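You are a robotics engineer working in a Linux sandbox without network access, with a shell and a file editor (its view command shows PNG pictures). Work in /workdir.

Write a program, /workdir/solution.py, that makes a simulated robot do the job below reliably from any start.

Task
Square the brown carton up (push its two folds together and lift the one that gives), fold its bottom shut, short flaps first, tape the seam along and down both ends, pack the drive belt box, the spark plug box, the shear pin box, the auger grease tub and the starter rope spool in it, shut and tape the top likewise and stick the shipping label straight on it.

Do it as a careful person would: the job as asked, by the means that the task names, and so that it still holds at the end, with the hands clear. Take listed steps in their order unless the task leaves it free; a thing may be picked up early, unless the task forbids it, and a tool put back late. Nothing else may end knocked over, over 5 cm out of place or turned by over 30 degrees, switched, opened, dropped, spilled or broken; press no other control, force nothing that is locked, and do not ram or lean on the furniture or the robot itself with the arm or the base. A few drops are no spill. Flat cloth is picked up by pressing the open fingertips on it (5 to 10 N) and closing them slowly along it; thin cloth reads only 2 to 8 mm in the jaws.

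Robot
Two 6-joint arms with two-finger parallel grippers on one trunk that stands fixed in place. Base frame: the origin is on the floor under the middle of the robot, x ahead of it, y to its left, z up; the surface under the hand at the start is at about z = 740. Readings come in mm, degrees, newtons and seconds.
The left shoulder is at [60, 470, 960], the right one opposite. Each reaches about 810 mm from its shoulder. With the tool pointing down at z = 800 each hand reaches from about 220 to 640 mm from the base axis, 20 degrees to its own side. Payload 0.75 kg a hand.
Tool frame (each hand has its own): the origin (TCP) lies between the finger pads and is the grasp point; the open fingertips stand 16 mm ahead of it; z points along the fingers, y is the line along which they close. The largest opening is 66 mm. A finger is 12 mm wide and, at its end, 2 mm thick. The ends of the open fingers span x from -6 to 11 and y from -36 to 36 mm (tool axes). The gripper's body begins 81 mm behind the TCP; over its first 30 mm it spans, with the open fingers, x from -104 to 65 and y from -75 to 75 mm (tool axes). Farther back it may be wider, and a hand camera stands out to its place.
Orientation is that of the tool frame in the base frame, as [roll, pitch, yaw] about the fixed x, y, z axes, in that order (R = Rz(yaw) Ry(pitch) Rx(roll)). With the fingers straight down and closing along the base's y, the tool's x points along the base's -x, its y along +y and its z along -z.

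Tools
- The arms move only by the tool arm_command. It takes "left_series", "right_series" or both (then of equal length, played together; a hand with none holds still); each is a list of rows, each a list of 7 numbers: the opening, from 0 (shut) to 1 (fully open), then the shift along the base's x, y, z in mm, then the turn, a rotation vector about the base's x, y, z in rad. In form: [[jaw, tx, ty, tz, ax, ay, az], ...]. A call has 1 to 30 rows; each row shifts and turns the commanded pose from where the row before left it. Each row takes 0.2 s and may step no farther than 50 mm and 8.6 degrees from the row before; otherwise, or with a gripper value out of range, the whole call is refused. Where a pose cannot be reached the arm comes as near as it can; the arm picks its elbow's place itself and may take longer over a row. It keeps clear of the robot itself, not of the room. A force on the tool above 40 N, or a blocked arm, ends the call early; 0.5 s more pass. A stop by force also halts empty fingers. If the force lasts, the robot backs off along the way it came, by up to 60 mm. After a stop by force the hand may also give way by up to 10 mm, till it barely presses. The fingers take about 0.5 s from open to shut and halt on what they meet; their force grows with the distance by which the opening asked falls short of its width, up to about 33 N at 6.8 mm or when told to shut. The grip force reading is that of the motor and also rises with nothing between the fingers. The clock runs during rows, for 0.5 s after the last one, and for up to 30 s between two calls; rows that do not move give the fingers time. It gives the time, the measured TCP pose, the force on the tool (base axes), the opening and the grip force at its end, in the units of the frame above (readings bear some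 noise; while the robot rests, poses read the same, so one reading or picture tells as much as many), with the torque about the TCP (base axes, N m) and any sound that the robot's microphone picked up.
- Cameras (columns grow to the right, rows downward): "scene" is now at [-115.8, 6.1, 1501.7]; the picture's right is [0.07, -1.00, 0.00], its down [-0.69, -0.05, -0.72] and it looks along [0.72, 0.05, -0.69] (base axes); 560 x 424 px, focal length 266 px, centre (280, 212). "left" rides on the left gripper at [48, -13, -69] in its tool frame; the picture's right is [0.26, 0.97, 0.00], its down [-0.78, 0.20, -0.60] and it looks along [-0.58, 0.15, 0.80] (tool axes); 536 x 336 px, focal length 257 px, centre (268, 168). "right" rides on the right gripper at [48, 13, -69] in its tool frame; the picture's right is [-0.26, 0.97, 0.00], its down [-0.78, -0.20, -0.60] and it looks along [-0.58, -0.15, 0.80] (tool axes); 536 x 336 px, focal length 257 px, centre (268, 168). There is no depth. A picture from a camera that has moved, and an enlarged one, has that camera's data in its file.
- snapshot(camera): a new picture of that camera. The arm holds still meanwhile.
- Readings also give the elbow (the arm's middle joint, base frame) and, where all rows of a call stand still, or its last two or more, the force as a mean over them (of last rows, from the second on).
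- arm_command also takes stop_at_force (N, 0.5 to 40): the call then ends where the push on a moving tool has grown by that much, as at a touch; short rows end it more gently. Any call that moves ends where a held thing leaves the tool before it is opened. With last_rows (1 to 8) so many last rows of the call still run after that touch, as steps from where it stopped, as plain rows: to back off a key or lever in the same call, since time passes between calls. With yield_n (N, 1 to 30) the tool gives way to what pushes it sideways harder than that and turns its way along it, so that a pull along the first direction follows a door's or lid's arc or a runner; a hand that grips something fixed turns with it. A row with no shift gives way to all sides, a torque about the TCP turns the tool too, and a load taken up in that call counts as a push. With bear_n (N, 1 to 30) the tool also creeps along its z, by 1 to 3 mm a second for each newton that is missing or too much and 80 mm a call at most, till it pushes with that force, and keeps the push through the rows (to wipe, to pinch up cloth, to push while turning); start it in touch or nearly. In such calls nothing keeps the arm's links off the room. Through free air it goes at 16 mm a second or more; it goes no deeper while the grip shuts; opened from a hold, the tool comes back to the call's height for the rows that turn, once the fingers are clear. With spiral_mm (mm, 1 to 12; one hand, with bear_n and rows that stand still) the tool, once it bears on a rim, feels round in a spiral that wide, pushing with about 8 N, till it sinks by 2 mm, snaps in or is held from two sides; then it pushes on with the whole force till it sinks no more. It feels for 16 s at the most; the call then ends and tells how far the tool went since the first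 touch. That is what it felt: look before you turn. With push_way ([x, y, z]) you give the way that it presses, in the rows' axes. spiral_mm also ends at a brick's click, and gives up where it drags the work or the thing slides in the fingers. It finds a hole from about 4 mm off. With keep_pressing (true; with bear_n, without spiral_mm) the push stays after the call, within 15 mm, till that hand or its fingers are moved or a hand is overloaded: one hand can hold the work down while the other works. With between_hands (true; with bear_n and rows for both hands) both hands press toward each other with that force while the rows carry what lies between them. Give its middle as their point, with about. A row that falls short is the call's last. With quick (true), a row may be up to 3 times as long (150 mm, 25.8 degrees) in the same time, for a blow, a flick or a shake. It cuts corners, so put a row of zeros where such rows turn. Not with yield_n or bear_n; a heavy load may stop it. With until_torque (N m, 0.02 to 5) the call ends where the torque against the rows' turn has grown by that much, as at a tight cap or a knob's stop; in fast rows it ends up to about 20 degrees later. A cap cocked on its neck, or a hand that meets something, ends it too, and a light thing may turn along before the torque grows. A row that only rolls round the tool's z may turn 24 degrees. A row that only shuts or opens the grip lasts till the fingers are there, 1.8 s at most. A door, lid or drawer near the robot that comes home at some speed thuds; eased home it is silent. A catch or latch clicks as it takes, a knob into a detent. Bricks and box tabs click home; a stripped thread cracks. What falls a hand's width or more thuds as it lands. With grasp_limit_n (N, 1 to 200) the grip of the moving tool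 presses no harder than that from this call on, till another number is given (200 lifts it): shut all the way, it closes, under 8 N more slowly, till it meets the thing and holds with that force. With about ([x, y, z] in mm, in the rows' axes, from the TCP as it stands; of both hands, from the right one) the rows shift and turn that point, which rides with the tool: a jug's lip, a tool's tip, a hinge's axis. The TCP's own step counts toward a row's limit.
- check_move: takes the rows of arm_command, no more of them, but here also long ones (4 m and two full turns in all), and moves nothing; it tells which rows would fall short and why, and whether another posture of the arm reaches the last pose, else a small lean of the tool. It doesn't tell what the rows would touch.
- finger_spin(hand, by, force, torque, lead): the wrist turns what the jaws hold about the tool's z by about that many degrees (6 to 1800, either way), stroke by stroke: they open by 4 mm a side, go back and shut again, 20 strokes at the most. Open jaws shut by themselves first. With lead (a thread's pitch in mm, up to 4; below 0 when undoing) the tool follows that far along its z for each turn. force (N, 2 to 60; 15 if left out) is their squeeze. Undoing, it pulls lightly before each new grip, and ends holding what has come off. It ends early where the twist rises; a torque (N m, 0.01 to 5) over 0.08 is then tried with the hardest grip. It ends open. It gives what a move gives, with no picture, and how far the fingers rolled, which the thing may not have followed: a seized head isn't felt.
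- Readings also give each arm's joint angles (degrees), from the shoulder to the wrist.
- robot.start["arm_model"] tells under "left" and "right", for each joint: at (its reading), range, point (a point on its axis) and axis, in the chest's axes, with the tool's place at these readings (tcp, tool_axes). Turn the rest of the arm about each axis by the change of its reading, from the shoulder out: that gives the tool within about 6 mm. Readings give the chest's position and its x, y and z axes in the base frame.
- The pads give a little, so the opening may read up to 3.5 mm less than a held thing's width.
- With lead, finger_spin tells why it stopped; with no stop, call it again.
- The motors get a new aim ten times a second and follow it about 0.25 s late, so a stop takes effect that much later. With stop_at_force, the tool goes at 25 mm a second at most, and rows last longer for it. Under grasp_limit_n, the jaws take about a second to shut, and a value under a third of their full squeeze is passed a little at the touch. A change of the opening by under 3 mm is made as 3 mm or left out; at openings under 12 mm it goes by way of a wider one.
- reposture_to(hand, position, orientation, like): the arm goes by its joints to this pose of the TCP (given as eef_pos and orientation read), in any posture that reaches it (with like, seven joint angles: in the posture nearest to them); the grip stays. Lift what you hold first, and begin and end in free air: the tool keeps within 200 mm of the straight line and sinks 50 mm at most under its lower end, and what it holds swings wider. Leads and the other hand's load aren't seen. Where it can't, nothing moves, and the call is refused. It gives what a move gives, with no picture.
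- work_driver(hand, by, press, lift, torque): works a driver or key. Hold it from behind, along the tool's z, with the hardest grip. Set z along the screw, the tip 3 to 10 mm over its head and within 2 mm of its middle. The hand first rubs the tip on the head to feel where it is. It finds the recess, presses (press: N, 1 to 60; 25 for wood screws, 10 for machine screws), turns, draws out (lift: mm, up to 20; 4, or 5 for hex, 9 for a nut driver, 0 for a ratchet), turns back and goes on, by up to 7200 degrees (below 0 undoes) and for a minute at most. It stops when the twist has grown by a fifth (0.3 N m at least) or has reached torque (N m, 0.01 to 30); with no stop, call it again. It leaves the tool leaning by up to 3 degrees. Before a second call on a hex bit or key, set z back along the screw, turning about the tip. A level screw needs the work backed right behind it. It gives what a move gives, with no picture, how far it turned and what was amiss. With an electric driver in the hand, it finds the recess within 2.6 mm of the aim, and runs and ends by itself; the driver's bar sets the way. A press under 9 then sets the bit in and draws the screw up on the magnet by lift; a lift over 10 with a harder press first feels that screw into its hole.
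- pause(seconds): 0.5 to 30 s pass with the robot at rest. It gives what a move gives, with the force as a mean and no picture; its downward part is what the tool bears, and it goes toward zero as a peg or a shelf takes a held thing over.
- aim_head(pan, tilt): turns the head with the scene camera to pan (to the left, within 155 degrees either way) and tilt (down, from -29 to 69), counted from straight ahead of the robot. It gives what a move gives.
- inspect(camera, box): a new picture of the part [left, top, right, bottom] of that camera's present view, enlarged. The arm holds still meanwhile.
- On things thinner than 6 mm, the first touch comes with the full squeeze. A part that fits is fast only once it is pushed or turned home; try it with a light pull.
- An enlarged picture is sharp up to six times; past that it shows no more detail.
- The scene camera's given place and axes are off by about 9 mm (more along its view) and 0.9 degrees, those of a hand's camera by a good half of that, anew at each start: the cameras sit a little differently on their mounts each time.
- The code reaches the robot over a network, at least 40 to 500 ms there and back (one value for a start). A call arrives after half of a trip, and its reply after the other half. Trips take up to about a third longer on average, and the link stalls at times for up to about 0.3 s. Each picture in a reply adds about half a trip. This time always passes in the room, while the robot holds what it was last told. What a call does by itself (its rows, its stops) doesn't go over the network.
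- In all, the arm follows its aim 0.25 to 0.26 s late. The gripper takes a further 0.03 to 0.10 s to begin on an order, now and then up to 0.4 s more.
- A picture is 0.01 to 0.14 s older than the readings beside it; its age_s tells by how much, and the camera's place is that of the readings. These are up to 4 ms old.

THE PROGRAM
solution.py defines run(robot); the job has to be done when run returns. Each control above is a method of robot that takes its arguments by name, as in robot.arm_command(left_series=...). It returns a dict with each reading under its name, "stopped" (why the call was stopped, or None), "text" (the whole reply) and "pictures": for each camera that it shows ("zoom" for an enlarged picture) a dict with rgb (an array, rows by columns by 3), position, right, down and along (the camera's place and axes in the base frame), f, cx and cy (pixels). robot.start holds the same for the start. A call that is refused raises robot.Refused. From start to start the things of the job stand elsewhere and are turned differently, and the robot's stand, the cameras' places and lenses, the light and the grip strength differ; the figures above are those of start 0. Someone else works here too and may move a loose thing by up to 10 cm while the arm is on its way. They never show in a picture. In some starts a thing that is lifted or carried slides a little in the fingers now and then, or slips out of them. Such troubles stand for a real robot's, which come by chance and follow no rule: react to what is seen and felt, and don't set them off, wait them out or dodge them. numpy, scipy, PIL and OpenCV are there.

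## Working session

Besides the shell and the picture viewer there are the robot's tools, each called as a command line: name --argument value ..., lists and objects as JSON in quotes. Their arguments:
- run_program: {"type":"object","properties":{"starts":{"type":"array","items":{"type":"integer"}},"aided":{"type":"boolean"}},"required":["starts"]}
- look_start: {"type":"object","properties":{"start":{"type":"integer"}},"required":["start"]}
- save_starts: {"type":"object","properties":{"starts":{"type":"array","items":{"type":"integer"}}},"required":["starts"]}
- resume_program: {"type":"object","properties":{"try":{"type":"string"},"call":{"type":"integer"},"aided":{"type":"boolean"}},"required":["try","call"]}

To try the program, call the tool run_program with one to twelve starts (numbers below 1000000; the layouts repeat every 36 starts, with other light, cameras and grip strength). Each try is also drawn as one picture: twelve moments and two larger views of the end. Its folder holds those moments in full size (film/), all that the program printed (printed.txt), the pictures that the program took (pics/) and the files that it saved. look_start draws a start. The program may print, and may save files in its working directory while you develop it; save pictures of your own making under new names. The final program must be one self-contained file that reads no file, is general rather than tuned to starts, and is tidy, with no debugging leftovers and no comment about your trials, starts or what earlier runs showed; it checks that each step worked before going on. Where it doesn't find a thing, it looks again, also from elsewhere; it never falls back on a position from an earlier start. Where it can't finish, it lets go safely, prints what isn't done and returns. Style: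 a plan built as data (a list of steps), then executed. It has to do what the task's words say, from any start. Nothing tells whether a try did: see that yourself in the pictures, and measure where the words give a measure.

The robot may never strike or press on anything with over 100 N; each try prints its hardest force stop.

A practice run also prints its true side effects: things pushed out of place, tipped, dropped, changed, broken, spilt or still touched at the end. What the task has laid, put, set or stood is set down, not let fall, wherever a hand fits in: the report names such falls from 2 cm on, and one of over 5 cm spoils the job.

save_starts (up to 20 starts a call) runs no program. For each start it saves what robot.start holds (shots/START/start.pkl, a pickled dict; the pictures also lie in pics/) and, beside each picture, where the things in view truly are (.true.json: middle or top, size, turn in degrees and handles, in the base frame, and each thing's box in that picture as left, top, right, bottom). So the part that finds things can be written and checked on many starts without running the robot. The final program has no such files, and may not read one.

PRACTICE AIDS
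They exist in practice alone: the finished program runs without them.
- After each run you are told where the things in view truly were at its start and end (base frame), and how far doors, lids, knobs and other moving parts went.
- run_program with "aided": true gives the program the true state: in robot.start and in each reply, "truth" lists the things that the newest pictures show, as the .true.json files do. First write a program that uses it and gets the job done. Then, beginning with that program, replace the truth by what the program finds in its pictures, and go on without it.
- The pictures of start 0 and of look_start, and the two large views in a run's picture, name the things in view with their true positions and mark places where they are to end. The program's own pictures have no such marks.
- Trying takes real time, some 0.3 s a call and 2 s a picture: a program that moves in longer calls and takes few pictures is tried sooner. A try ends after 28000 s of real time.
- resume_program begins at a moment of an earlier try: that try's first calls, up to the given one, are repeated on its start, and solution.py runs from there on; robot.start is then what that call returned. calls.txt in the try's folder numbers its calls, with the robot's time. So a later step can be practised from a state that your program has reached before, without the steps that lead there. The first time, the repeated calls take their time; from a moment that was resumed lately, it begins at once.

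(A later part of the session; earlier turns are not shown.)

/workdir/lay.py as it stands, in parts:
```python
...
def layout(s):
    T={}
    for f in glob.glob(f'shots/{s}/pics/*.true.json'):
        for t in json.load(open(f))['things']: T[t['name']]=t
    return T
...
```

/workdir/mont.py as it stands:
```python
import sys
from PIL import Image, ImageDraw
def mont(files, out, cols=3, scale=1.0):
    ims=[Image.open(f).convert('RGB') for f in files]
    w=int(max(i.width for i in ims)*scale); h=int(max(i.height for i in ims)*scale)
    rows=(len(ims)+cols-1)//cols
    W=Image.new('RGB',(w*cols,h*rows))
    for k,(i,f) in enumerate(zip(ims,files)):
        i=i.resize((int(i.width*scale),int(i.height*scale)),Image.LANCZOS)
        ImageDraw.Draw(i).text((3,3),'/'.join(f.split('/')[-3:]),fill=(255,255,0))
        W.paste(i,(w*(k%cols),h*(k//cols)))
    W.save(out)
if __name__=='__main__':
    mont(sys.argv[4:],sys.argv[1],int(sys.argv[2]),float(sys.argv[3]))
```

```bash
cd /workdir; for f in e23 e24 e25 e26 e27 e28; do echo "#### $f"; cat src/$f.py; done; cat lay.py; cat mock.py; cat show.sh
```

```text
#### e23
def hold(b, W, x=0):
    m = W.R[:, 0]; d = unit((W.p - SHOULDER['left']) * [1, 1, 0]); R = axes(d * sind(55) - Z * cosd(55), np.cross(Z, d))
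    b.tag = 'hold above'
    P = b.start(jaws={'left': 0}, left=[tip_pose(W @ vec(x, -55, 50) - 50 * d, R), tip_pose(W @ vec(x, -55, 20), R), tip_pose(W @ vec(x, -55, 4), R)])['left']
    b.tag = 'left hold'; b.move({'left': P[1:]}, step=12); b.move({}, push={'left': -20 * Z}, rest=3)
def run(robot):
    global WORK, SEAM
    WORK, SEAM = vec(390, -131, 0), 141
    b = Dev(robot); b.wait(0.5); L = 125.2
    b.load['right'] = 4.5
    if 'MOCK' in globals():
        b.start(either_way=False, right=[use(rim(b), -20, 110, -10, y=150)])
    W = rim(b); log('rim', W.p, azimuth(W.R[:, 0])); refit(b); where(b, W); m = W.R[:, 0]
    hold(b, W, -30)
    b.tag = 'over'; b.move({'right': [use(W, 60, 90, -20, y=60), use(W, L + 20, 50, -40), use(W, L + 20, -5, -58)]}); refit(b); b.settle({'right': use(W, L + 15, -8, -58)}); where(b, W)
    b.zoom(W @ vec(L, 0, -20), 90)
    for z, F in ((-2, 13), (-2, 20), (-20, 20), (-38, 20)):
        b.tag = f'down {z}'; b.move({'right': use(W, L, z, -58)}, step=4, push={'right': -F * m}, rest=2); where(b, W)
    b.snap('left')
    b.tag = 'off'; b.move({'right': use(W, L + 25, -45, -50)}, step=6); where(b, W)
    for x, z, phi in ((L + 30, 0, -30), (L + 30, 50, -20), (L - 10, 100, -10)):
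        b.tag = f'away {x} {z}'; b.move({'right': use(W, x, z, phi)}, step=10); where(b, W)
    b.move({'right': use(W, L - 100, 100, -10, y=150)}, step=20)
    b.move({'left': b.pose('left').shifted(60 * Z + 80 * Y)})
    b.zoom(W @ vec(L, 0, -20), 46)
#### e24
def gun_back(b):
    G = gun_lying(dict(centre=[374, -416, 769], yaw=10))
    P = G @ tip_pose(vec(GRIP_A - 141.5, 33.5, 753 - 769), axes(-Z, -Y))
    q5 = postures('right', P)[0][5]
    P = P.turned(Z, max(0, abs(q5) - 167) * np.sign(q5), P.p)
    arc = [P.shifted(P.R[:, 0] * 190 * (1 - cosd(t)) + Z * 190 * sind(t)) for t in (50, 40, 30, 20, 10, 0)]
    b.tag = 'gun home'
    b.start(either_way=False, right=[arc[0].shifted(120 * Z)] + arc)
    b.tag = 'gun down'; b.move({'right': arc[:4]}, step=15)
    b.load['right'] = 2
    b.move({'right': arc[4:]}, step=10)
    b.load['right'] = 0
    b.tag = 'gun free'; b.move({}, jaws={'right': 50}, rest=3)
    b.move({'right': P.shifted(130 * Z)})
def flip(b, W, goal):
    C = Pose(W @ vec(0, 0, -50.5 - 20), W.R); y = W.R[:, 1]
    E = Pose([*goal.p[:2], 817], goal.R @ turn(Y, 180))
    best = None
    for way in (1, -1):
        keys = [(C, 22), (C.shifted(30 * Z), 22), (C.shifted(100 * Z), 0)]
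        for t in np.linspace(0, 1, 7)[1:]:
            K = Pose(C.p + t * (goal.p - C.p) * [1, 1, 0] + 100 * Z, W.toward(goal, t).R @ turn(Y, way * 180 * t)); keys.append((K, 0))
        keys += [(E.shifted(70 * Z), -22), (E, -22)]
        def hand(h, K, tilt, gap=0):
            s = 1 if h == 'right' else -1
            if h == 'right' and tilt < 0: tilt = -42
            return K @ tip_pose(vec(0, s * (78.2 + gap), 0), axes(-s * Y * cosd(tilt) - Z * sind(tilt), X))
        try:
            plan = {h: b.posture_for(h, [hand(h, C.shifted(50 * Z), 22, 45), hand(h, C, 22, 20)] + [hand(h, *k) for k in keys] + [hand(h, E, -22, 25), hand(h, E.shifted(140 * Z), -40, 50)]) for h in HANDS}
        except Stuck as e:
            log(way, e); continue
        score = min(ease(h, q, p) for h, (p, q) in plan.items()); log(way, score, {h: q.round() for h, (p, q) in plan.items()})
        if best is None or score > best[0]: best = score, plan, keys
    _, plan, keys = best
    P = {h: plan[h][0] for h in HANDS}
    b.tag = 'flip above'; b.fly({h: (p[0], q) for h, (p, q) in plan.items()}, {'left': 66, 'right': 66})
    b.tag = 'flip beside'; b.move({h: P[h][1] for h in HANDS}, step=20); b.settle({h: P[h][1] for h in HANDS})
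    b.move({h: P[h][2] for h in HANDS}, step=8)
    squeeze = lambda K: {'left': 9 * K.R[:, 1], 'right': -9 * K.R[:, 1]}
    b.tag = 'squeeze'; b.move({}, push=squeeze(C), rest=3)
    for i, (K, _) in enumerate(keys[1:], 3):
        b.tag = f'flip {i}'
        if b.move({h: P[h][i] for h in HANDS}, step=14, push=squeeze(K)): break
        if i in (4, 7, 12): b.zoom(K.p, 110)
    b.tag = 'let go'; b.move({h: P[h][-2] for h in HANDS}, step=8)
    b.move({h: P[h][-1] for h in HANDS})
    b.zoom(E.p, 110)
def corner_pose(W, c, depth, gap=0, lean=60):
    out = W.R @ unit([*c, 0])
    p = W @ vec(113.2 * c[0], 78.2 * c[1], -depth) + out * (gap - 33)
    return tip_pose(p, axes(-out * sind(lean) - Z * cosd(lean), np.cross(Z, out)))
def shove(b, h, c, W, goal, depth=70):
    steps = [W.toward(goal, t) for t in np.linspace(0, 1, 9)]
    b.tag = 'corner above'
    P = b.start(jaws={h: 66}, **{h: [corner_pose(W, c, depth - 60, 60, 45), corner_pose(W, c, depth, 30, 45)] + [corner_pose(s, c, depth, 0, 45) for s in steps] + [corner_pose(goal, c, depth, 40, 45), corner_pose(goal, c, depth - 90, 70, 45)]})[h]
    b.tag = 'corner'; b.move({h: P[1]}, step=20); b.settle({h: P[1]})
    b.tag = 'shove'; b.move({h: P[2:-2]}, step=10)
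    b.tag = 'corner off'; b.move({h: P[-2:]}, step=20)
def run(robot):
    global WORK, SEAM
    WORK, SEAM = vec(390, -131, 0), 141
    b = Dev(robot); b.wait(0.5)
    b.load['right'] = 4.5
    if 'MOCK' in globals():
        b.start(either_way=False, right=[use(rim(b), -20, 110, -10, y=150)])
    W = rim(b); log('rim', W.p, azimuth(W.R[:, 0]))
    gun_back(b)
    b.move({'left': b.pose('left').shifted(200 * Y - 80 * X)})
    shove(b, 'right', (-1, 1), W, Pose([360, -10, W.p[2]], turn(Z, 156)), 55)
    WORK, SEAM = vec(360, -10, 0), 156
    W = rim(b); log('rim', W.p, azimuth(W.R[:, 0]))
    flip(b, W, Pose([348, 100, 0], turn(Z, 135)))
#### e25
SIDE = -1
def flip(b, W, goal, depth=82):
    diag = -np.degrees(np.arctan2(78.2, 113.2))
    C = Pose(W @ vec(0, 0, -depth), W.R @ turn(Z, diag))
    E = Pose([*goal.p[:2], 744 + depth], goal.R); lift = 740 + 200
    top = Pose([*E.p[:2], lift], E.R)
    keys = [(C, 0, 40), (C.shifted(40 * Z), 0, 40), (top, 0, 30), (top, 0, 0)] + [(top, r, 0) for r in range(30, 181, 30)] + [(E.shifted(40 * Z), 180, -28), (E, 180, -28)]
    def hand(h, way, K, roll, tilt, gap=0):
        s = 1 if h == 'left' else -1
        out = s * X
        if h == 'left': tilt = min(tilt, 22)
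        return K @ Pose(0 * Z, turn(X, way * roll)) @ tip_pose(s * vec(137.6 + gap - 31, -11.7 * SIDE, 0), axes(-out * cosd(tilt) - Z * sind(tilt), np.cross(out, Z)))
    best = None
    for way in (1, -1):
        path = lambda h: [hand(h, way, C.shifted(70 * Z), 0, 40, 60), hand(h, way, C, 0, 40, 25)] + [hand(h, way, *k) for k in keys] + [hand(h, way, E.shifted(15 * Z), 180, -28, 40), hand(h, way, E.shifted(120 * Z), 180, -28, 70)]
        try: plan = {h: b.posture_for(h, path(h), False) for h in HANDS}
        except Stuck as e:
            log(way, e); continue
        score = [ease(h, q, p) for h, (p, q) in plan.items()]; log(way, score, {h: q.round() for h, (p, q) in plan.items()}, [plan[h][0][0].R[2, 0] for h in HANDS])
        if best is None or min(score) > best[0]: best = min(score), plan
    _, plan = best
    P = {h: plan[h][0] for h in HANDS}
    b.tag = 'flip above'; b.fly({h: (p[0], q) for h, (p, q) in plan.items()}, {'left': 66, 'right': 66})
    b.tag = 'flip beside'; b.move({h: P[h][1] for h in HANDS}, step=20); b.settle({h: P[h][1] for h in HANDS})
    b.move({h: P[h][2] for h in HANDS}, step=8)
    inward = lambda K: {'left': -K.R[:, 0], 'right': K.R[:, 0]}
    squeeze = lambda K: {h: 12 * v for h, v in inward(K).items()}
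    b.tag = 'squeeze'; deep = 0
    for _ in range(3):
        b.move({h: P[h][2].shifted(deep * inward(C)[h]) for h in HANDS}, push=squeeze(C), rest=3)
        was, deep = deep, np.mean([(b.pose(h).p - P[h][2].p) @ inward(C)[h] for h in HANDS]); log('deep', deep)
        if deep - was < 1.5: break
    for i, (K, _, _) in enumerate(keys[1:], 3):
        b.tag = f'flip {i}'
        if 'short' in b.reply['text']: return
        if b.move({h: P[h][i].shifted(deep * inward(K)[h]) for h in HANDS}, step=14, push=squeeze(K)): return
        log('   slack', [round(float((b.pose(h).p - b.goal(h).p) @ inward(K)[h]), 1) for h in HANDS])
        if i in (5, 8, 11, 13): b.zoom(K.p, 120)
    b.tag = 'let go'; b.move({h: P[h][-2] for h in HANDS}, step=8)
    b.move({h: P[h][-1] for h in HANDS})
def run(robot):
    global WORK, SEAM
    WORK, SEAM = vec(390, -131, 0), 141
    b = Dev(robot); b.wait(0.5)
    W = rim(b); log('rim', W.p, azimuth(W.R[:, 0]))
    flip(b, W, Pose([395, 70, 0], turn(Z, 92)))
#### e26
def label_frame(b):
    g = b.T.get('shipping label', dict(centre=[515, -275, 815], yaw=-90)); log(g)
    return Pose(g['centre'], turn(Z, g['yaw'] + 90))
def run(robot):
    global WORK, SEAM
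    WORK, SEAM = vec(390, -131, 0), 141
    b = Dev(robot); b.wait(0.5)
    L = label_frame(b)
    R = L.R @ axes(X * cosd(20) - Z * sind(20), Z)
    at = lambda x, z=0: tip_pose(L @ vec(x, 0, z), R)
    b.tag = 'label above'
    P = b.start(jaws={'right': 24}, right=[at(-90, 60), at(-80, 3), at(-42, 0), at(-45, 15), at(-60, 80)])['right']
    b.tag = 'label before'; b.move({'right': P[1]}, step=15); b.settle({'right': P[1]}); b.snap('right')
    b.tag = 'label in'; b.move({'right': P[2]}, step=8); b.snap('right')
    b.tag = 'pinch'; b.move({}, jaws={'right': 0}, rest=3); b.snap('right'); log(b.T.get('shipping label'))
    b.tag = 'peel'; b.move({'right': P[3]}, step=5); b.zoom(L.p, 46); log(b.T.get('shipping label'))
    b.move({'right': P[4]}, step=10); b.zoom(L.p + 40 * Z, 46); b.snap('right'); log(b.T.get('shipping label'))
#### e27
def run(robot):
    global WORK, SEAM
    WORK, SEAM = vec(362, -5, 0), 156
    b = Dev(robot); b.wait(0.5)
    if 'MOCK' in globals(): b.start(right=[tip_pose(vec(455, -275, 895), axes(X * cosd(20) - Z * sind(20), Z))])
    W = rim(b); log('rim', W.p, azimuth(W.R[:, 0]))
    L = W @ Pose([0, 33, 3], turn(Z, 180))
    way = np.sign(b.pose('right').R[2, 1])
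    def at(a, tilt=20, up=0):
        return L @ tip_pose(vec(57 - 99 * cosd(a), 0, 99 * sind(a) + up), axes(X * cosd(tilt) - Z * sind(tilt), way * Z))
    lab = lambda: log('   label', (lambda t: (L.inv() @ vec(*t['centre']), wrap(t['yaw'] + 90 - azimuth(L.R[:, 0])), t['tilt'], t['foot_top_z']))(b.T['shipping label']), 'tip', L.inv() @ b.pose('right') @ vec(0, 0, TIP))
    b.tag = 'left away'; b.move({'left': b.pose('left').shifted(120 * Y)})
    b.tag = 'up'; b.move({'right': b.pose('right').shifted(120 * Z)})
    b.tag = 'over'; b.start(either_way=False, right=[at(36, up=30), at(36), at(3)]); lab(); b.snap('right')
    for a in (36, 25, 14, 4):
        b.tag = f'lay {a}'; b.move({'right': at(a)}, step=6); lab()
    b.zoom(W.p, 60); b.snap('right')
    b.tag = 'open'; b.move({'right': at(4, up=5)}, jaws={'right': 12}, rest=4); lab(); b.snap('right')
    b.tag = 'out'; b.move({'right': at(4, up=5).shifted(-30 * L.R[:, 0])}, step=5); lab(); b.snap('right')
    b.move({'right': at(4, up=40).shifted(-60 * L.R[:, 0])}, step=10); lab()
    b.zoom(W.p, 60); b.snap('right')
#### e28
def rim_up(b, m):
    if 'MOCK' in globals(): return Pose(WORK + 844 * Z, turn(Z, m))
    C = centre(b)
    return Pose([*C.p[:2], 844], turn(Z, m + wrap(azimuth(C.R[:, 1]) - m, 180)))
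def pinch_turn(b, W, goal):
    G = lambda K, z=45: K @ tip_pose(vec(111.6, 0, z), axes(-Z, X))
    steps = [W.toward(goal, t) for t in np.linspace(0, 1, 7)]
    b.tag = 'flap above'
    P = b.start(jaws={'left': 60}, left=[G(W, 110)] + [G(s) for s in steps] + [G(goal, 110)])['left']
    b.move({'left': P[1]}, step=15); b.tag = 'pinch'; b.move({}, jaws={'left': 0}, rest=3)
    b.tag = 'turn'; b.move({'left': P[2:-1]}, step=15); b.settle({'left': P[-2]})
    b.tag = 'free'; b.move({}, jaws={'left': 30}, rest=3); b.move({'left': P[-1]})
def spread2(b, W, far=-42):
    out = {'left': -Y, 'right': Y}
    keys = [(10, 105, 25), (16, 58, 25), (-10, 55, 25), (-25, 52, 25), (far, 50, 25), (-20, 60, 25), (-10, 110, 25)]
    b.tag = 'spread above'
    P = b.start(jaws={'left': 0, 'right': 0}, either_way=False, **{h: [face_pose(W, out[h], 76.6, 0, *k, side=-15 if h == 'left' else 0, face=-1) for k in keys] for h in HANDS})
    for i in range(1, len(keys)):
        b.tag = f'spread {keys[i]}'
        if b.move({h: P[h][i] for h in HANDS}, step=12): break
def run(robot):
    global WORK
    WORK = vec(414, 74, 0)
    b = Dev(robot); b.wait(0.5)
    W = rim_up(b, 53); log(W.p, azimuth(W.R[:, 0]))
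    b.move({'right': b.pose('right').shifted(60 * Z - 100 * Y), 'left': b.pose('left').shifted(60 * Z)})
    pinch_turn(b, W, Pose([350, 30, 844], turn(Z, 140)))
    WORK = vec(350, 30, 0)
    b.move({'left': b.pose('left').shifted(100 * Y + 60 * X)})
    W = rim_up(b, 140); log(W.p, azimuth(W.R[:, 0]))
    spread2(b, W)
    b.start(right=[Pose([300, -300, 1030], axes(-Z, Y))])
    W = rim_up(b, 140); log(W.p, azimuth(W.R[:, 0]))
    b.zoom(W.p, 80)
import json,glob,numpy as np,cv2
def layout(s):
    T={}
    for f in glob.glob(f'shots/{s}/pics/*.true.json'):
        for t in json.load(open(f))['things']: T[t['name']]=t
    return T
def rect(c,yaw,a,b,off=(0,0)):
    y=np.radians(yaw); u=np.array([np.cos(y),np.sin(y)]); v=np.array([-u[1],u[0]])
    c=np.array(c[:2])+u*off[0]+v*off[1]
    return np.array([c+i*u*a/2+j*v*b/2 for i,j in((1,1),(1,-1),(-1,-1),(-1,1))])
if __name__=='__main__':
    k=.2; W,H=int(1250*k),int(700*k); out=np.full((H*6,W*6,3),255,np.uint8)
    for s in range(36):
        T=layout(s); im=np.full((H,W,3),255,np.uint8)
        px=lambda P:np.int32(np.c_[(600-P[:,1])*k,(820-P[:,0])*k]*16)
        cv2.line(im,(0,int(635*k)),(W,int(635*k)),(0,0,0)); cv2.line(im,(int(600*k),0),(int(600*k),H),(220,220,220))
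        if 'brown carton' not in T and 'brown carton inside' in T:
            t=T['brown carton inside']; y=np.radians(t['yaw']); T['brown carton']=dict(centre=[t['top'][0]-45*np.sin(y),t['top'][1]+45*np.cos(y)],yaw=t['yaw'])
        for n,t in T.items():
            if n=='brown carton': P=rect(t['centre'],t['yaw'],370,253,(75,0)); c=(60,110,170); cv2.polylines(im,[px(rect(t['centre'],t['yaw'],220,101))],1,c,1,16,4)
            elif 'carton' in n: continue
            elif n=='shipping label': P=rect(t['centre'],t['yaw'],120,140,(0,13)); c=(0,0,0)
            elif n=='label feeder': continue
            else: P=rect(t['centre'],t['yaw'],*t['size'][:2]); c=(0,0,255) if 'gun' in n else (0,150,0)
            cv2.polylines(im,[px(P)],1,c,1,16,4)
        cv2.putText(im,str(s),(2,12),0,.45,(255,0,0)); cv2.rectangle(im,(0,0),(W,H),(150,150,150))
        out[s//6*H:s//6*H+H,s%6*W:s%6*W+W]=im
    cv2.imwrite('v/a.png',out)
"""kinematic dry run: python3 mock.py START ; prints slack / clearances for each tag"""
import sys,pickle,os,runpy,traceback
import numpy as np
from scipy.spatial import cKDTree
from scipy.spatial.transform import Rotation
from lay import layout
exec(open('/workdir/src/kin.py').read())
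def box(x,y,z,d=10):
    g=[np.linspace(a,b,max(2,int((b-a)/d)+1)) for a,b in (x,y,z)]
    return np.stack(np.meshgrid(*g),-1).reshape(-1,3)
def cyl(r,z0,z1): return np.array([[r*np.cos(a),r*np.sin(a),z] for a in np.arange(0,6.28,.4) for z in np.arange(z0,z1,12)])
BODY=np.r_[box((-28,28),(-75,75),(-111,-81)),box((-104,-28),(-22,22),(-111,-83)),box((36,65),(-22,22),(-105,-62)),cyl(36,-235,-111)]
def cloud(h,q,w):
    P,e,wr=forward(h,q)
    f=[[sx*(6+.42*min(d,60)),sy*(w/2+t*(2+.445*min(d,70))),16-d] for d in range(15,97,10) for sx in(-1,1) for sy in(-1,1) for t in (0,1)]
    a=unit(wr-e); R=axes(a,Z+.01)
    return np.r_[P@np.array(f),P@BODY,Pose(e,R)@cyl(28,0,290)]
class Robot:
    class Refused(Exception): pass
    def __init__(s,k):
        s.start=pickle.load(open(f'/workdir/shots/{k}/start.pkl','rb')); s.T=list(layout(k).values()); s.start['truth']=s.T
        s.q={h:np.delete(s.start[h+'_joint angles'],2) for h in HANDS}; s.w={h:66 for h in HANDS}; s.t=0; s.stat={}; s.dev=None
        s.start.update(s.reply(),pictures=s.start['pictures'])
    def reply(s,**k):
        r=dict(clock=s.t,text='',stopped=None,truth=s.T,pictures={})
        for h in HANDS:
            P=forward(h,s.q[h])[0]
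            r.update({h+'_eef_pos':list(P.p),h+'_orientation':list(Rotation.from_matrix(P.R).as_euler('xyz',degrees=True)),h+'_joint angles':list(np.insert(s.q[h],2,0)),h+'_contact_force':[0,0,0],h+'_moment':[0,0,0],h+'_width':s.w[h],h+'_finger_force':0})
        r.update(k); return r
    def check(s,hs):
        f=sys._getframe()
        while f and not hasattr(f.f_locals.get('s',None),'tag'): f=f.f_back
        tag=f.f_locals['s'].tag if f else '?'
        C={h:cloud(h,s.q[h],s.w[h]) for h in HANDS}; st=s.stat.setdefault(tag,{})
        def low(k,v): st[k]=min(st.get(k,1e9),v)
        low('mutual',cKDTree(C['left']).query(C['right'])[0].min())
        for h in hs:
            c=C[h]; low(h[0]+'.slack',slack(s.q[h])); low(h[0]+'.q4',abs(s.q[h][4])); low(h[0]+'.table',c[32:,2].min()-740+30*0)
            low(h[0]+'.stand',np.hypot(np.maximum(c[:,0]-193,0),np.maximum(c[:,2]-833,0)).min())
    def arm_command(s,**k):
        hs=[h for h in HANDS if h+'_series' in k]; n=len(k[hs[0]+'_series']); assert 0<n<=30
        for i in range(n):
            for h in hs:
                r=k[h+'_series'][i]; P=forward(h,s.q[h])[0]; assert np.linalg.norm(r[1:4])<=50 and np.linalg.norm(r[4:])<=.1501
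                q=follow(h,s.q[h],[Pose(P.p+r[1:4],from_rotvec(r[4:])@P.R)]); s.w[h]=66*r[0]
                if q is not None: s.q[h]=q[0]
            s.check(hs); s.t+=.2
        s.t+=.8; return s.reply()
    def reposture_to(s,hand,position,orientation,like):
        s.q[hand]=follow(hand,np.delete(like,2),[Pose(position,Rotation.from_euler('xyz',orientation,degrees=True).as_matrix())])[0]; s.t+=3; return s.reply()
    def pause(s,seconds): s.t+=seconds; return s.reply()
    def snapshot(s,camera): return s.reply(pictures={camera:s.start['pictures'][camera]})
    def inspect(s,camera,box): return s.reply(pictures={'zoom':s.start['pictures'][camera]})
    def aim_head(s,**k): return s.reply()
if __name__=='__main__':
    r=Robot(int(sys.argv[1])); os.makedirs('/tmp/mock',exist_ok=True); os.chdir('/tmp/mock'); open('log.txt','w').close()
    g=runpy.run_path('/workdir/solution.py'); g['run'].__globals__['COMPLIANCE'][:]=0; g['run'].__globals__['FRICTION'][:]=0; g['run'].__globals__['MOCK']=True
    try: g['run'](r)
    except Exception: print(''.join(traceback.format_exc().splitlines(True)[-12:]))
    lim={'mutual':40,'slack':15,'q4':22,'table':15,'stand':25}
    for t,st in r.stat.items():
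        bad={k:round(v) for k,v in st.items() if v<lim[k.split('.')[-1]]}
        if bad: print(t,bad)
    print('time',round(r.t),'tags',len(r.stat))
#!/bin/bash
# show.sh [cols] [scale] [glob]
d=$(ls -d runs/* | sort -V | tail -1); date; echo $d; rm -f v/a.png
sed -E 's/\|\| ([A-Z]+=-?[0-9]+ )+/|| /; s/ y-?[0-9]+ t[0-9]+( heard|$)/\1/' $d/log.txt > /tmp/log_short.txt
if [ -n "$FULL" ]; then cut -c1-300 $d/log.txt; else cut -c1-300 /tmp/log_short.txt; fi | tail -${N:-70}; tail -4 $d/printed.txt | cut -c1-300
f=$(ls $d/pics/${3:-*}.png 2>/dev/null | grep -v /000_); [ -n "$f" ] && python3 mont.py v/a.png ${1:-3} ${2:-1} $f
```

```bash
cd /workdir; python3 -c "
from lay import layout
import json
T=layout(22)
for n,t in T.items(): print(json.dumps(t))
"; cat cal3.py | head -80
```

```text
{"name": "drive belt box", "centre": [562.0, 139.0, 753.0], "size": [115.0, 48.0, 26.0], "yaw": -174.0, "tilt": 0, "foot_top_z": [740.0, 766.0], "box": [131, 64, 170, 101]}
{"name": "brown carton inside", "top": [325.0, 70.0, 818.0], "size": [208.0, 138.0], "yaw": -90.0}
{"name": "spark plug box", "centre": [374.0, 417.0, 752.0], "size": [86.0, 26.0, 24.0], "yaw": 113.0, "tilt": 0, "foot_top_z": [740.0, 764.0], "box": [328, 21, 397, 51]}
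{"name": "shear pin box", "centre": [587.0, 270.0, 754.0], "size": [64.0, 42.0, 28.0], "yaw": -155.0, "tilt": 0, "foot_top_z": [740.0, 768.0], "box": [210, 117, 243, 158]}
{"name": "auger grease tub", "centre": [540.0, 34.0, 758.0], "size": [49.0, 49.0, 36.0], "yaw": -16.0, "tilt": 0, "foot_top_z": [740.0, 776.0], "box": [60, 54, 106, 91]}
{"name": "starter rope spool", "centre": [289.0, 379.0, 755.0], "size": [48.0, 48.0, 30.0], "yaw": -103.0, "tilt": 0, "foot_top_z": [740.0, 770.0]}
{"name": "shipping label", "centre": [515.0, -275.0, 815.0], "size": [76.0, 114.0, 0.0], "yaw": -90.0, "tilt": 0, "foot_top_z": [814.0, 816.0]}
{"name": "brown carton back bottom flap", "centre": [281.0, -80.0, 751.0], "handles": [[251.0, -116.0, 751.0]], "moves": "turns", "axis": [0.0, -1.0, 0.0], "pivot": [319.0, -80.0, 751.0], "now": 0.0, "shut_open": [90.0, 0.0]}
{"name": "brown carton back wall", "centre": [370.0, -80.0, 751.0], "moves": "turns", "axis": [-1.0, 0.0, 0.0], "pivot": [370.0, -190.0, 749.0], "now": 178.0, "shut_open": [90.0, 0.0]}
{"name": "brown carton front bottom flap", "centre": [281.0, 70.0, 742.0], "handles": [[251.0, 106.0, 742.0]], "moves": "turns", "axis": [0.0, 1.0, 0.0], "pivot": [319.0, 70.0, 742.0], "now": 0.0, "shut_open": [90.0, 0.0]}
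{"name": "brown carton left bottom flap", "centre": [285.0, 105.0, 748.0], "handles": [[255.0, 81.0, 749.0]], "moves": "turns", "axis": [0.0, -1.0, 0.03], "pivot": [323.0, 105.0, 748.0], "now": 0.0, "shut_open": [90.0, 0.0]}
{"name": "brown carton back top flap", "centre": [459.0, -80.0, 751.0], "handles": [[489.0, -80.0, 751.0]], "moves": "turns", "axis": [0.0, 1.0, 0.0], "pivot": [421.0, -80.0, 751.0], "now": 0.0, "shut_open": [90.0, 0.0], "box": [0, 0, 80, 41]}
{"name": "brown carton left wall", "centre": [370.0, 105.0, 748.0], "moves": "turns", "axis": [-1.0, 0.0, 0.0], "pivot": [370.0, 30.0, 749.0], "now": 2.0, "shut_open": [90.0, 0.0], "box": [147, 0, 192, 15]}
{"name": "brown carton front top flap", "centre": [459.0, 70.0, 742.0], "handles": [[489.0, 70.0, 742.0]], "moves": "turns", "axis": [0.0, -1.0, 0.0], "pivot": [421.0, 70.0, 742.0], "now": 0.0, "shut_open": [90.0, 0.0], "box": [76, 0, 188, 70]}
{"name": "brown carton left top flap", "centre": [455.0, 105.0, 748.0], "handles": [[485.0, 105.0, 748.0]], "moves": "turns", "axis": [0.0, 1.0, -0.03], "pivot": [417.0, 105.0, 748.0], "now": 0.0, "shut_open": [90.0, 0.0], "box": [79, 0, 187, 68]}
{"name": "label feeder", "centre": [541.0, -275.0, 777.0], "size": [120.0, 118.0, 75.0], "yaw": -90.0, "tilt": 0, "foot_top_z": [740.0, 815.0]}
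from cal2 import *
def blocks(v,names):
    # columns: change of the camera's place (own axes) per parameter
    C=v['given']; r=C.p-v['read'].p; J=v['J']
    Jc=np.vstack([C.R.T@(J[:3]+np.cross(J[3:].T,r).T),np.degrees(C.R.T@J[3:])]); q=np.radians(v['q']); t=v['tau']
    F=dict(off=(np.eye(6),3),flex=(np.diag(t)[:,1:5],1),sgn=(np.diag(np.tanh(t/.05))[:,3:6],1),dir=(np.diag(v['dir']),1),
           ecc=(np.hstack([np.diag(np.sin(q)),np.diag(np.cos(q))]),1),gain=(np.diag(q),1))
    out=[(Jc@F[n][0],F[n][1]) for n in names if n in F]
    if 'base' in names:
        r=C.p-SHOULDER[v['hand']]; out.append((np.vstack([np.hstack([C.R.T,C.R.T@np.radians(np.cross(np.eye(3),r)).T*2/10]),np.hstack([np.zeros((3,3)),C.R.T*2/10])]),5))
    if 'len' in names:
        P,e,w=forward(v['hand'],v['q']); out.append((np.vstack([C.R.T@np.array([unit(e-SHOULDER[v['hand']]),unit(w-e)]).T,np.zeros((3,2))]),3))
    return out,Jc
def fit(V,S,names,show=True):
    B=[blocks(v,names) for v in V]; n=sum(b.shape[1] for b,_ in B[0][0]); pr=np.concatenate([[s]*b.shape[1] for b,s in B[0][0]])
    sd=np.r_[pr,[4]*3+[.5]*3,pr,[4]*3+[.5]*3,[9]*3+[.9]*3]
    L=[np.linalg.cholesky(np.linalg.inv(v['C']+np.diag([.5]*3+[.1]*3)**2)).T for v in V]
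    def devs(x):
        out=[]
        for v,(b,Jc) in zip(V,B):
            o=(n+6)*HANDS.index(v['hand']); d=np.hstack([m for m,_ in b])@x[o:o+n]
            off=x[o:o+6]; P=forward(v['hand'],v['q']+off)[0]@v['mount']
            P=nudged(nudged(P,d-Jc@off),x[o+n:o+n+6]); out.append(diff(P,nudged(v['place'],v['B']@x[-6:])))
        return np.array(out)
    x=np.zeros(len(sd)); A=np.zeros((len(V),6,len(sd)))
    for i,(v,(b,_)) in enumerate(zip(V,B)):
        o=(n+6)*HANDS.index(v['hand']); A[i,:,o:o+n]=-np.hstack([m for m,_ in b]); A[i,:,o+n:o+n+6]=-np.eye(6); A[i,:,-6:]=v['B']
    for it in range(8):
        d=devs(x); r=np.einsum('nij,nj->ni',L,d); e=np.linalg.norm(r,axis=1); w=1/np.sqrt(1+(e/(1.5*np.median(e)))**2)
        M=np.vstack([(np.array(L)@A*w[:,None,None]).reshape(-1,len(sd)),np.diag(1/sd)]); x-=np.linalg.lstsq(M,np.r_[(r*w[:,None]).ravel(),x/sd],rcond=None)[0]
    d=devs(x); good=np.array([np.trace(v['C'][:3,:3])<2 for v in V])
    tip=np.array([np.linalg.norm(e[:3]+np.cross(np.radians(e[3:]),v['mount'].inv()@vec(0,0,16))) for v,e in zip(V,d)])[good]
    print(names,'tip med %.1f p90 %.1f'%(np.median(tip),np.percentile(tip,90)),'ang %.2f'%np.median(np.linalg.norm(d[good,3:],axis=1)))
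    if show:
        for o in (0,n+6): print('    ',x[o:o+n],'mount',x[o+n:o+n+6])
        print('     scene',x[-6:])
    return x,d
if __name__=='__main__':
  for k in (17,34,3,22):
    V,S=load(k); V=[v for v in V if len(v['rays'])>40]
    for v in V: info(v,S)
    print(k)
    for names in (['off'],['off','flex'],['off','flex','sgn'],['off','flex','sgn','dir'],['off','flex','sgn','dir','gain'],['off','flex','sgn','dir','ecc'],['off','flex','sgn','dir','base','len']):
        fit(V,S,names,names==['off','flex','sgn','dir'])
```

View /workdir/start0/pics/000_scene.png

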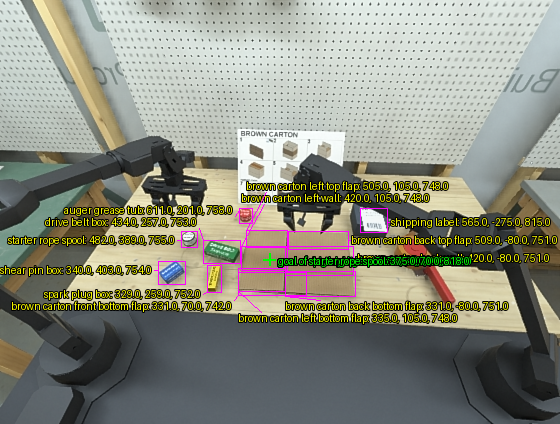

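```bash
cd /workdir; python3 lay.py; python3 -c "
from lay import layout
for k in range(36):
    T=layout(k); print(k, {n.split()[-1][:5]:(t.get('centre',t.get('top'))[:2],t['yaw']) for n,t in T.items() if n in('brown carton','brown carton inside','red tape gun','label feeder')})
" | sed 's/\.0//g'
```

```text
0 {'carto': ([420, 70], -90), 'insid': ([375, 70], -90)}
1 {'carto': ([420, -30], -90), 'insid': ([375, -30], -90)}
2 {'insid': ([239, 85], -89), 'feede': ([539, -244], -78)}
3 {'insid': ([338, 1], -78), 'feede': ([477, -311], -80)}
4 {'insid': ([260, -76], -90), 'gun': ([374, -477], 1)}
5 {'carto': ([368, -36], -94), 'insid': ([323, -33], -94)}
6 {'carto': ([370, 20], -90), 'insid': ([325, 20], -90)}
7 {'carto': ([361, -49], -94), 'insid': ([317, -46], -94)}
8 {'carto': ([435, -110], -110), 'insid': ([394, -95], -110)}
9 {'carto': ([362, 107], -109), 'insid': ([320, 122], -109)}
10 {'carto': ([421, 40], -72), 'insid': ([378, 27], -72)}
11 {'carto': ([453, 62], -85), 'insid': ([409, 59], -85)}
12 {'insid': ([532, -55], 173)}
13 {'insid': ([247, -113], -85)}
14 {'carto': ([420, 20], -90), 'insid': ([375, 20], -90)}
15 {'carto': ([380, -81], -105), 'insid': ([337, -69], -105), 'gun': ([365, -426], 9)}
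16 {'insid': ([310, -109], -105)}
17 {'insid': ([322, -25], -83), 'gun': ([436, -359], 6)}
18 {'carto': ([431, -11], -82), 'insid': ([387, -18], -82)}
19 {'carto': ([400, -55], -74), 'insid': ([357, -67], -74)}
20 {'insid': ([267, 1], -69), 'feede': ([526, -307], -103)}
21 {'carto': ([404, -7], -90), 'insid': ([359, -7], -90)}
22 {'insid': ([325, 70], -90), 'feede': ([541, -275], -90)}
23 {'insid': ([246, -48], -74), 'feede': ([529, -342], -126)}
24 {'insid': ([454, 3], -157), 'feede': ([541, -275], -90)}
25 {'insid': ([280, 125], -64), 'feede': ([605, -229], -72)}
26 {'carto': ([351, -41], -92), 'insid': ([306, -40], -92)}
27 {'carto': ([402, -13], -113), 'insid': ([361, 4], -113)}
28 {'carto': ([442, 9], -81), 'insid': ([398, 2], -81)}
29 {'carto': ([385, -47], -71), 'insid': ([342, -62], -71)}
30 {'carto': ([419, -112], -88), 'insid': ([375, -114], -88)}
31 {'insid': ([335, -70], -2), 'feede': ([533, -259], -77)}
32 {'insid': ([376, 64], -78)}
33 {'insid': ([317, -26], -94), 'feede': ([596, -354], -92)}
34 {'insid': ([291, 36], -81)}
35 {'carto': ([420, -80], -90), 'insid': ([375, -80], -90), 'feede': ([591, -425], -90)}
```

View /workdir/v/a.png

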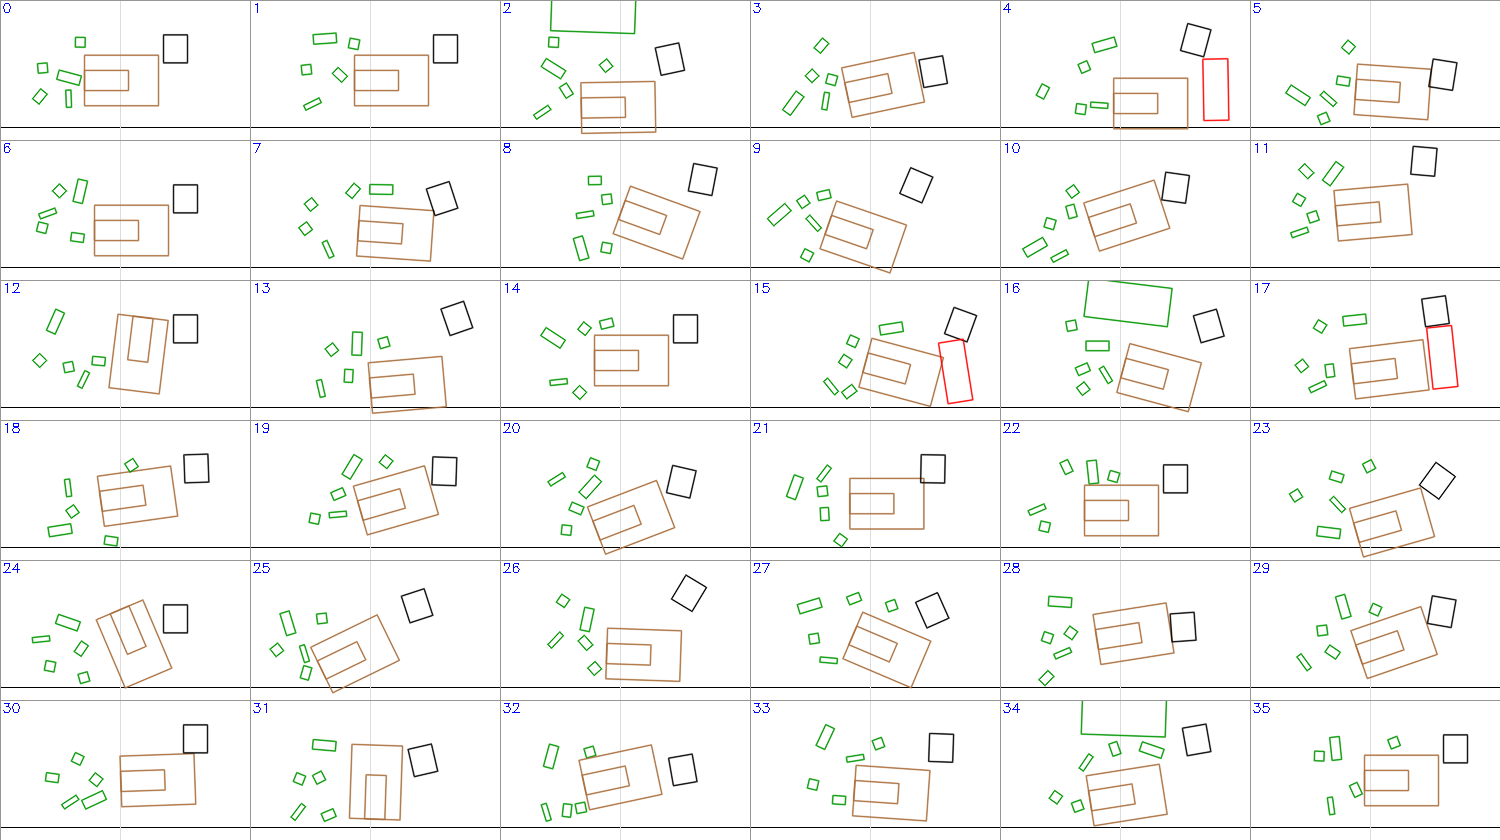

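```bash
cd /workdir; cat cal2.py | head -60; cat cal1.py | head -40; ls runs | tail -8; ls -la runs/076_start22 | head -20; ls /tmp/cal*.pkl
```

```text
import pickle,sys,time
exec(open('src/kin.py').read()+open('src/sight.py').read())
np.set_printoptions(precision=2,suppress=True,linewidth=220)
def J6(h,q): return jacobian(h,q)
def torque(h,q):
    # gravity torque (N m) about each joint
    P,e,w=forward(h,q); pts=lambda q:(lambda P,e,w:np.array([(SHOULDER[h]+e)/2,e,(e+w)/2,w,P@vec(-10,0,-110)]))(*forward(h,q))
    m=vec(0.8,0.6,0.5,0.5,0.9)*9.81; z0=pts(q)[:,2]@m
    return np.array([-(pts(q+.01*d)[:,2]@m-z0)/np.radians(.01)/1000 for d in np.eye(6)])
def load(k):
    D=pickle.load(open(f'/tmp/cal{k}.pkl','rb')); V=D['views']
    for v in V:
        v['read']=Pose(*v['read']); v['given']=Pose(*v['given']); v['place']=Pose(*v['place'])
        v['q']=follow(v['hand'],v['q'],[v['read']])[0]
        v['tau']=torque(v['hand'],v['q']); v['J']=jacobian(v['hand'],v['q']); v['mount']=v['read'].inv()@v['given']; v['dir']=np.sign(v['q']-v['before'])
    return V,Pose(*D['scene'])
def info(v,S):
    # linearised residual in the camera's place and the scene camera's place
    f=lambda c,s:np.einsum('nij,nj->ni',v['w'],(on_level(nudged(v['place'],c),v['rays'])-on_level(nudged(S,s),v['srays']))[:,:2]).ravel()
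    r=f(np.zeros(6),np.zeros(6)); A=np.array([(f(.01*e,np.zeros(6))-r)/.01 for e in np.eye(6)]+[(f(np.zeros(6),.01*e)-r)/.01 for e in np.eye(6)]).T
    v['rms']=r.std(); v['C']=np.linalg.inv(A[:,:6].T@A[:,:6])*r.var()*4; v['B']=-np.linalg.lstsq(A[:,:6],A[:,6:],rcond=None)[0]
def diff(a,b):
    d=a.inv()@b; return np.r_[d.p,np.degrees(rotvec(d.R))]
if __name__=='__main__':
  for k in (17,34):
    V,S=load(k)
    for v in V: info(v,S)
    print(k,'rms',np.median([v['rms'] for v in V]),'sd',np.median([np.sqrt(np.diag(v['C'])) for v in V],0))
    for h in HANDS:
        W=[v for v in V if v['hand']==h and len(v['rays'])>120][:14]
        for v in W:
            T=v['place']@v['mount'].inv(); d=np.r_[T.p-v['read'].p,rotvec(T.R@v['read'].R.T)]
            print(h[0],v['q'].round().astype(int),'dp',d[:3].round(0),'dq',np.linalg.solve(v['J'],d).round(1),'tau',v['tau'][1:].round(1),v['dir'].astype(int))
import pickle,sys,time
exec(open('src/kin.py').read()+open('src/sight.py').read())
k=sys.argv[1]; D=pickle.load(open(f'runs/076_start{k}/data.pkl','rb'))
S=[View(p) for p in D['scene']]
chart,seen=from_above(S); P=chart_points(); likely=(np.abs(P[...,1])<600)&(P[...,0]>260)&(P[...,0]<690)
wood=bare_wood(chart,seen,likely); pat=grain(chart,wood)
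cv2.imwrite(f'v/w{k}.png',np.vstack([chart[::-1,::-1,::-1]*(0.5+0.5*wood[::-1,::-1,None])]).astype(np.uint8))
out=[]; t=time.time()
for r in D['hand']:
    v=View(r['pic']); m=register(v,pat,wood,7.2)
    if m is None: print('x',end=' '); continue
    print(len(m[0]),end=' ',flush=True)
    out.append(dict(hand=r['hand'],q=r['q'],before=r['before'],read=r['read'],given=(v.given.p,v.given.R),place=(v.place.p,v.place.R),rays=m[0],srays=S[0].rays(S[0].pixels(m[1])),w=m[2]))
print(time.time()-t)
pickle.dump(dict(views=out,scene=(S[0].given.p,S[0].given.R)),open(f'/tmp/cal{k}.pkl','wb'))
072_start22
073_start22
074_start22
075_start22
076_start17
076_start22
076_start3
076_start34
total 59812
drwxr-xr-x  4 agent agent     4096 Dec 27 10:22 .
drwxr-xr-x 86 agent agent     4096 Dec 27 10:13 ..
-rw-r--r--  1 agent agent     4799 Jan  1  1970 calls.txt
-rw-r--r--  1 agent agent 58367421 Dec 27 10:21 data.pkl
drwxr-xr-x  2 agent agent     4096 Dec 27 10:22 film
-rw-r--r--  1 agent agent  1456018 Jan  1  1970 film.png
-rw-r--r--  1 agent agent   824107 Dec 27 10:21 hist.pkl
-rw-r--r--  1 agent agent     6851 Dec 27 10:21 log.txt
drwxr-xr-x  2 agent agent    12288 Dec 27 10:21 pics
-rw-r--r--  1 agent agent        0 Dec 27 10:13 printed.txt
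-rw-r--r--  1 agent agent    22928 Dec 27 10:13 solution.py
-rw-r--r--  1 agent agent   523717 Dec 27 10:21 states.pkl
/tmp/cal17.pkl
/tmp/cal22.pkl
/tmp/cal3.pkl
/tmp/cal34.pkl
```

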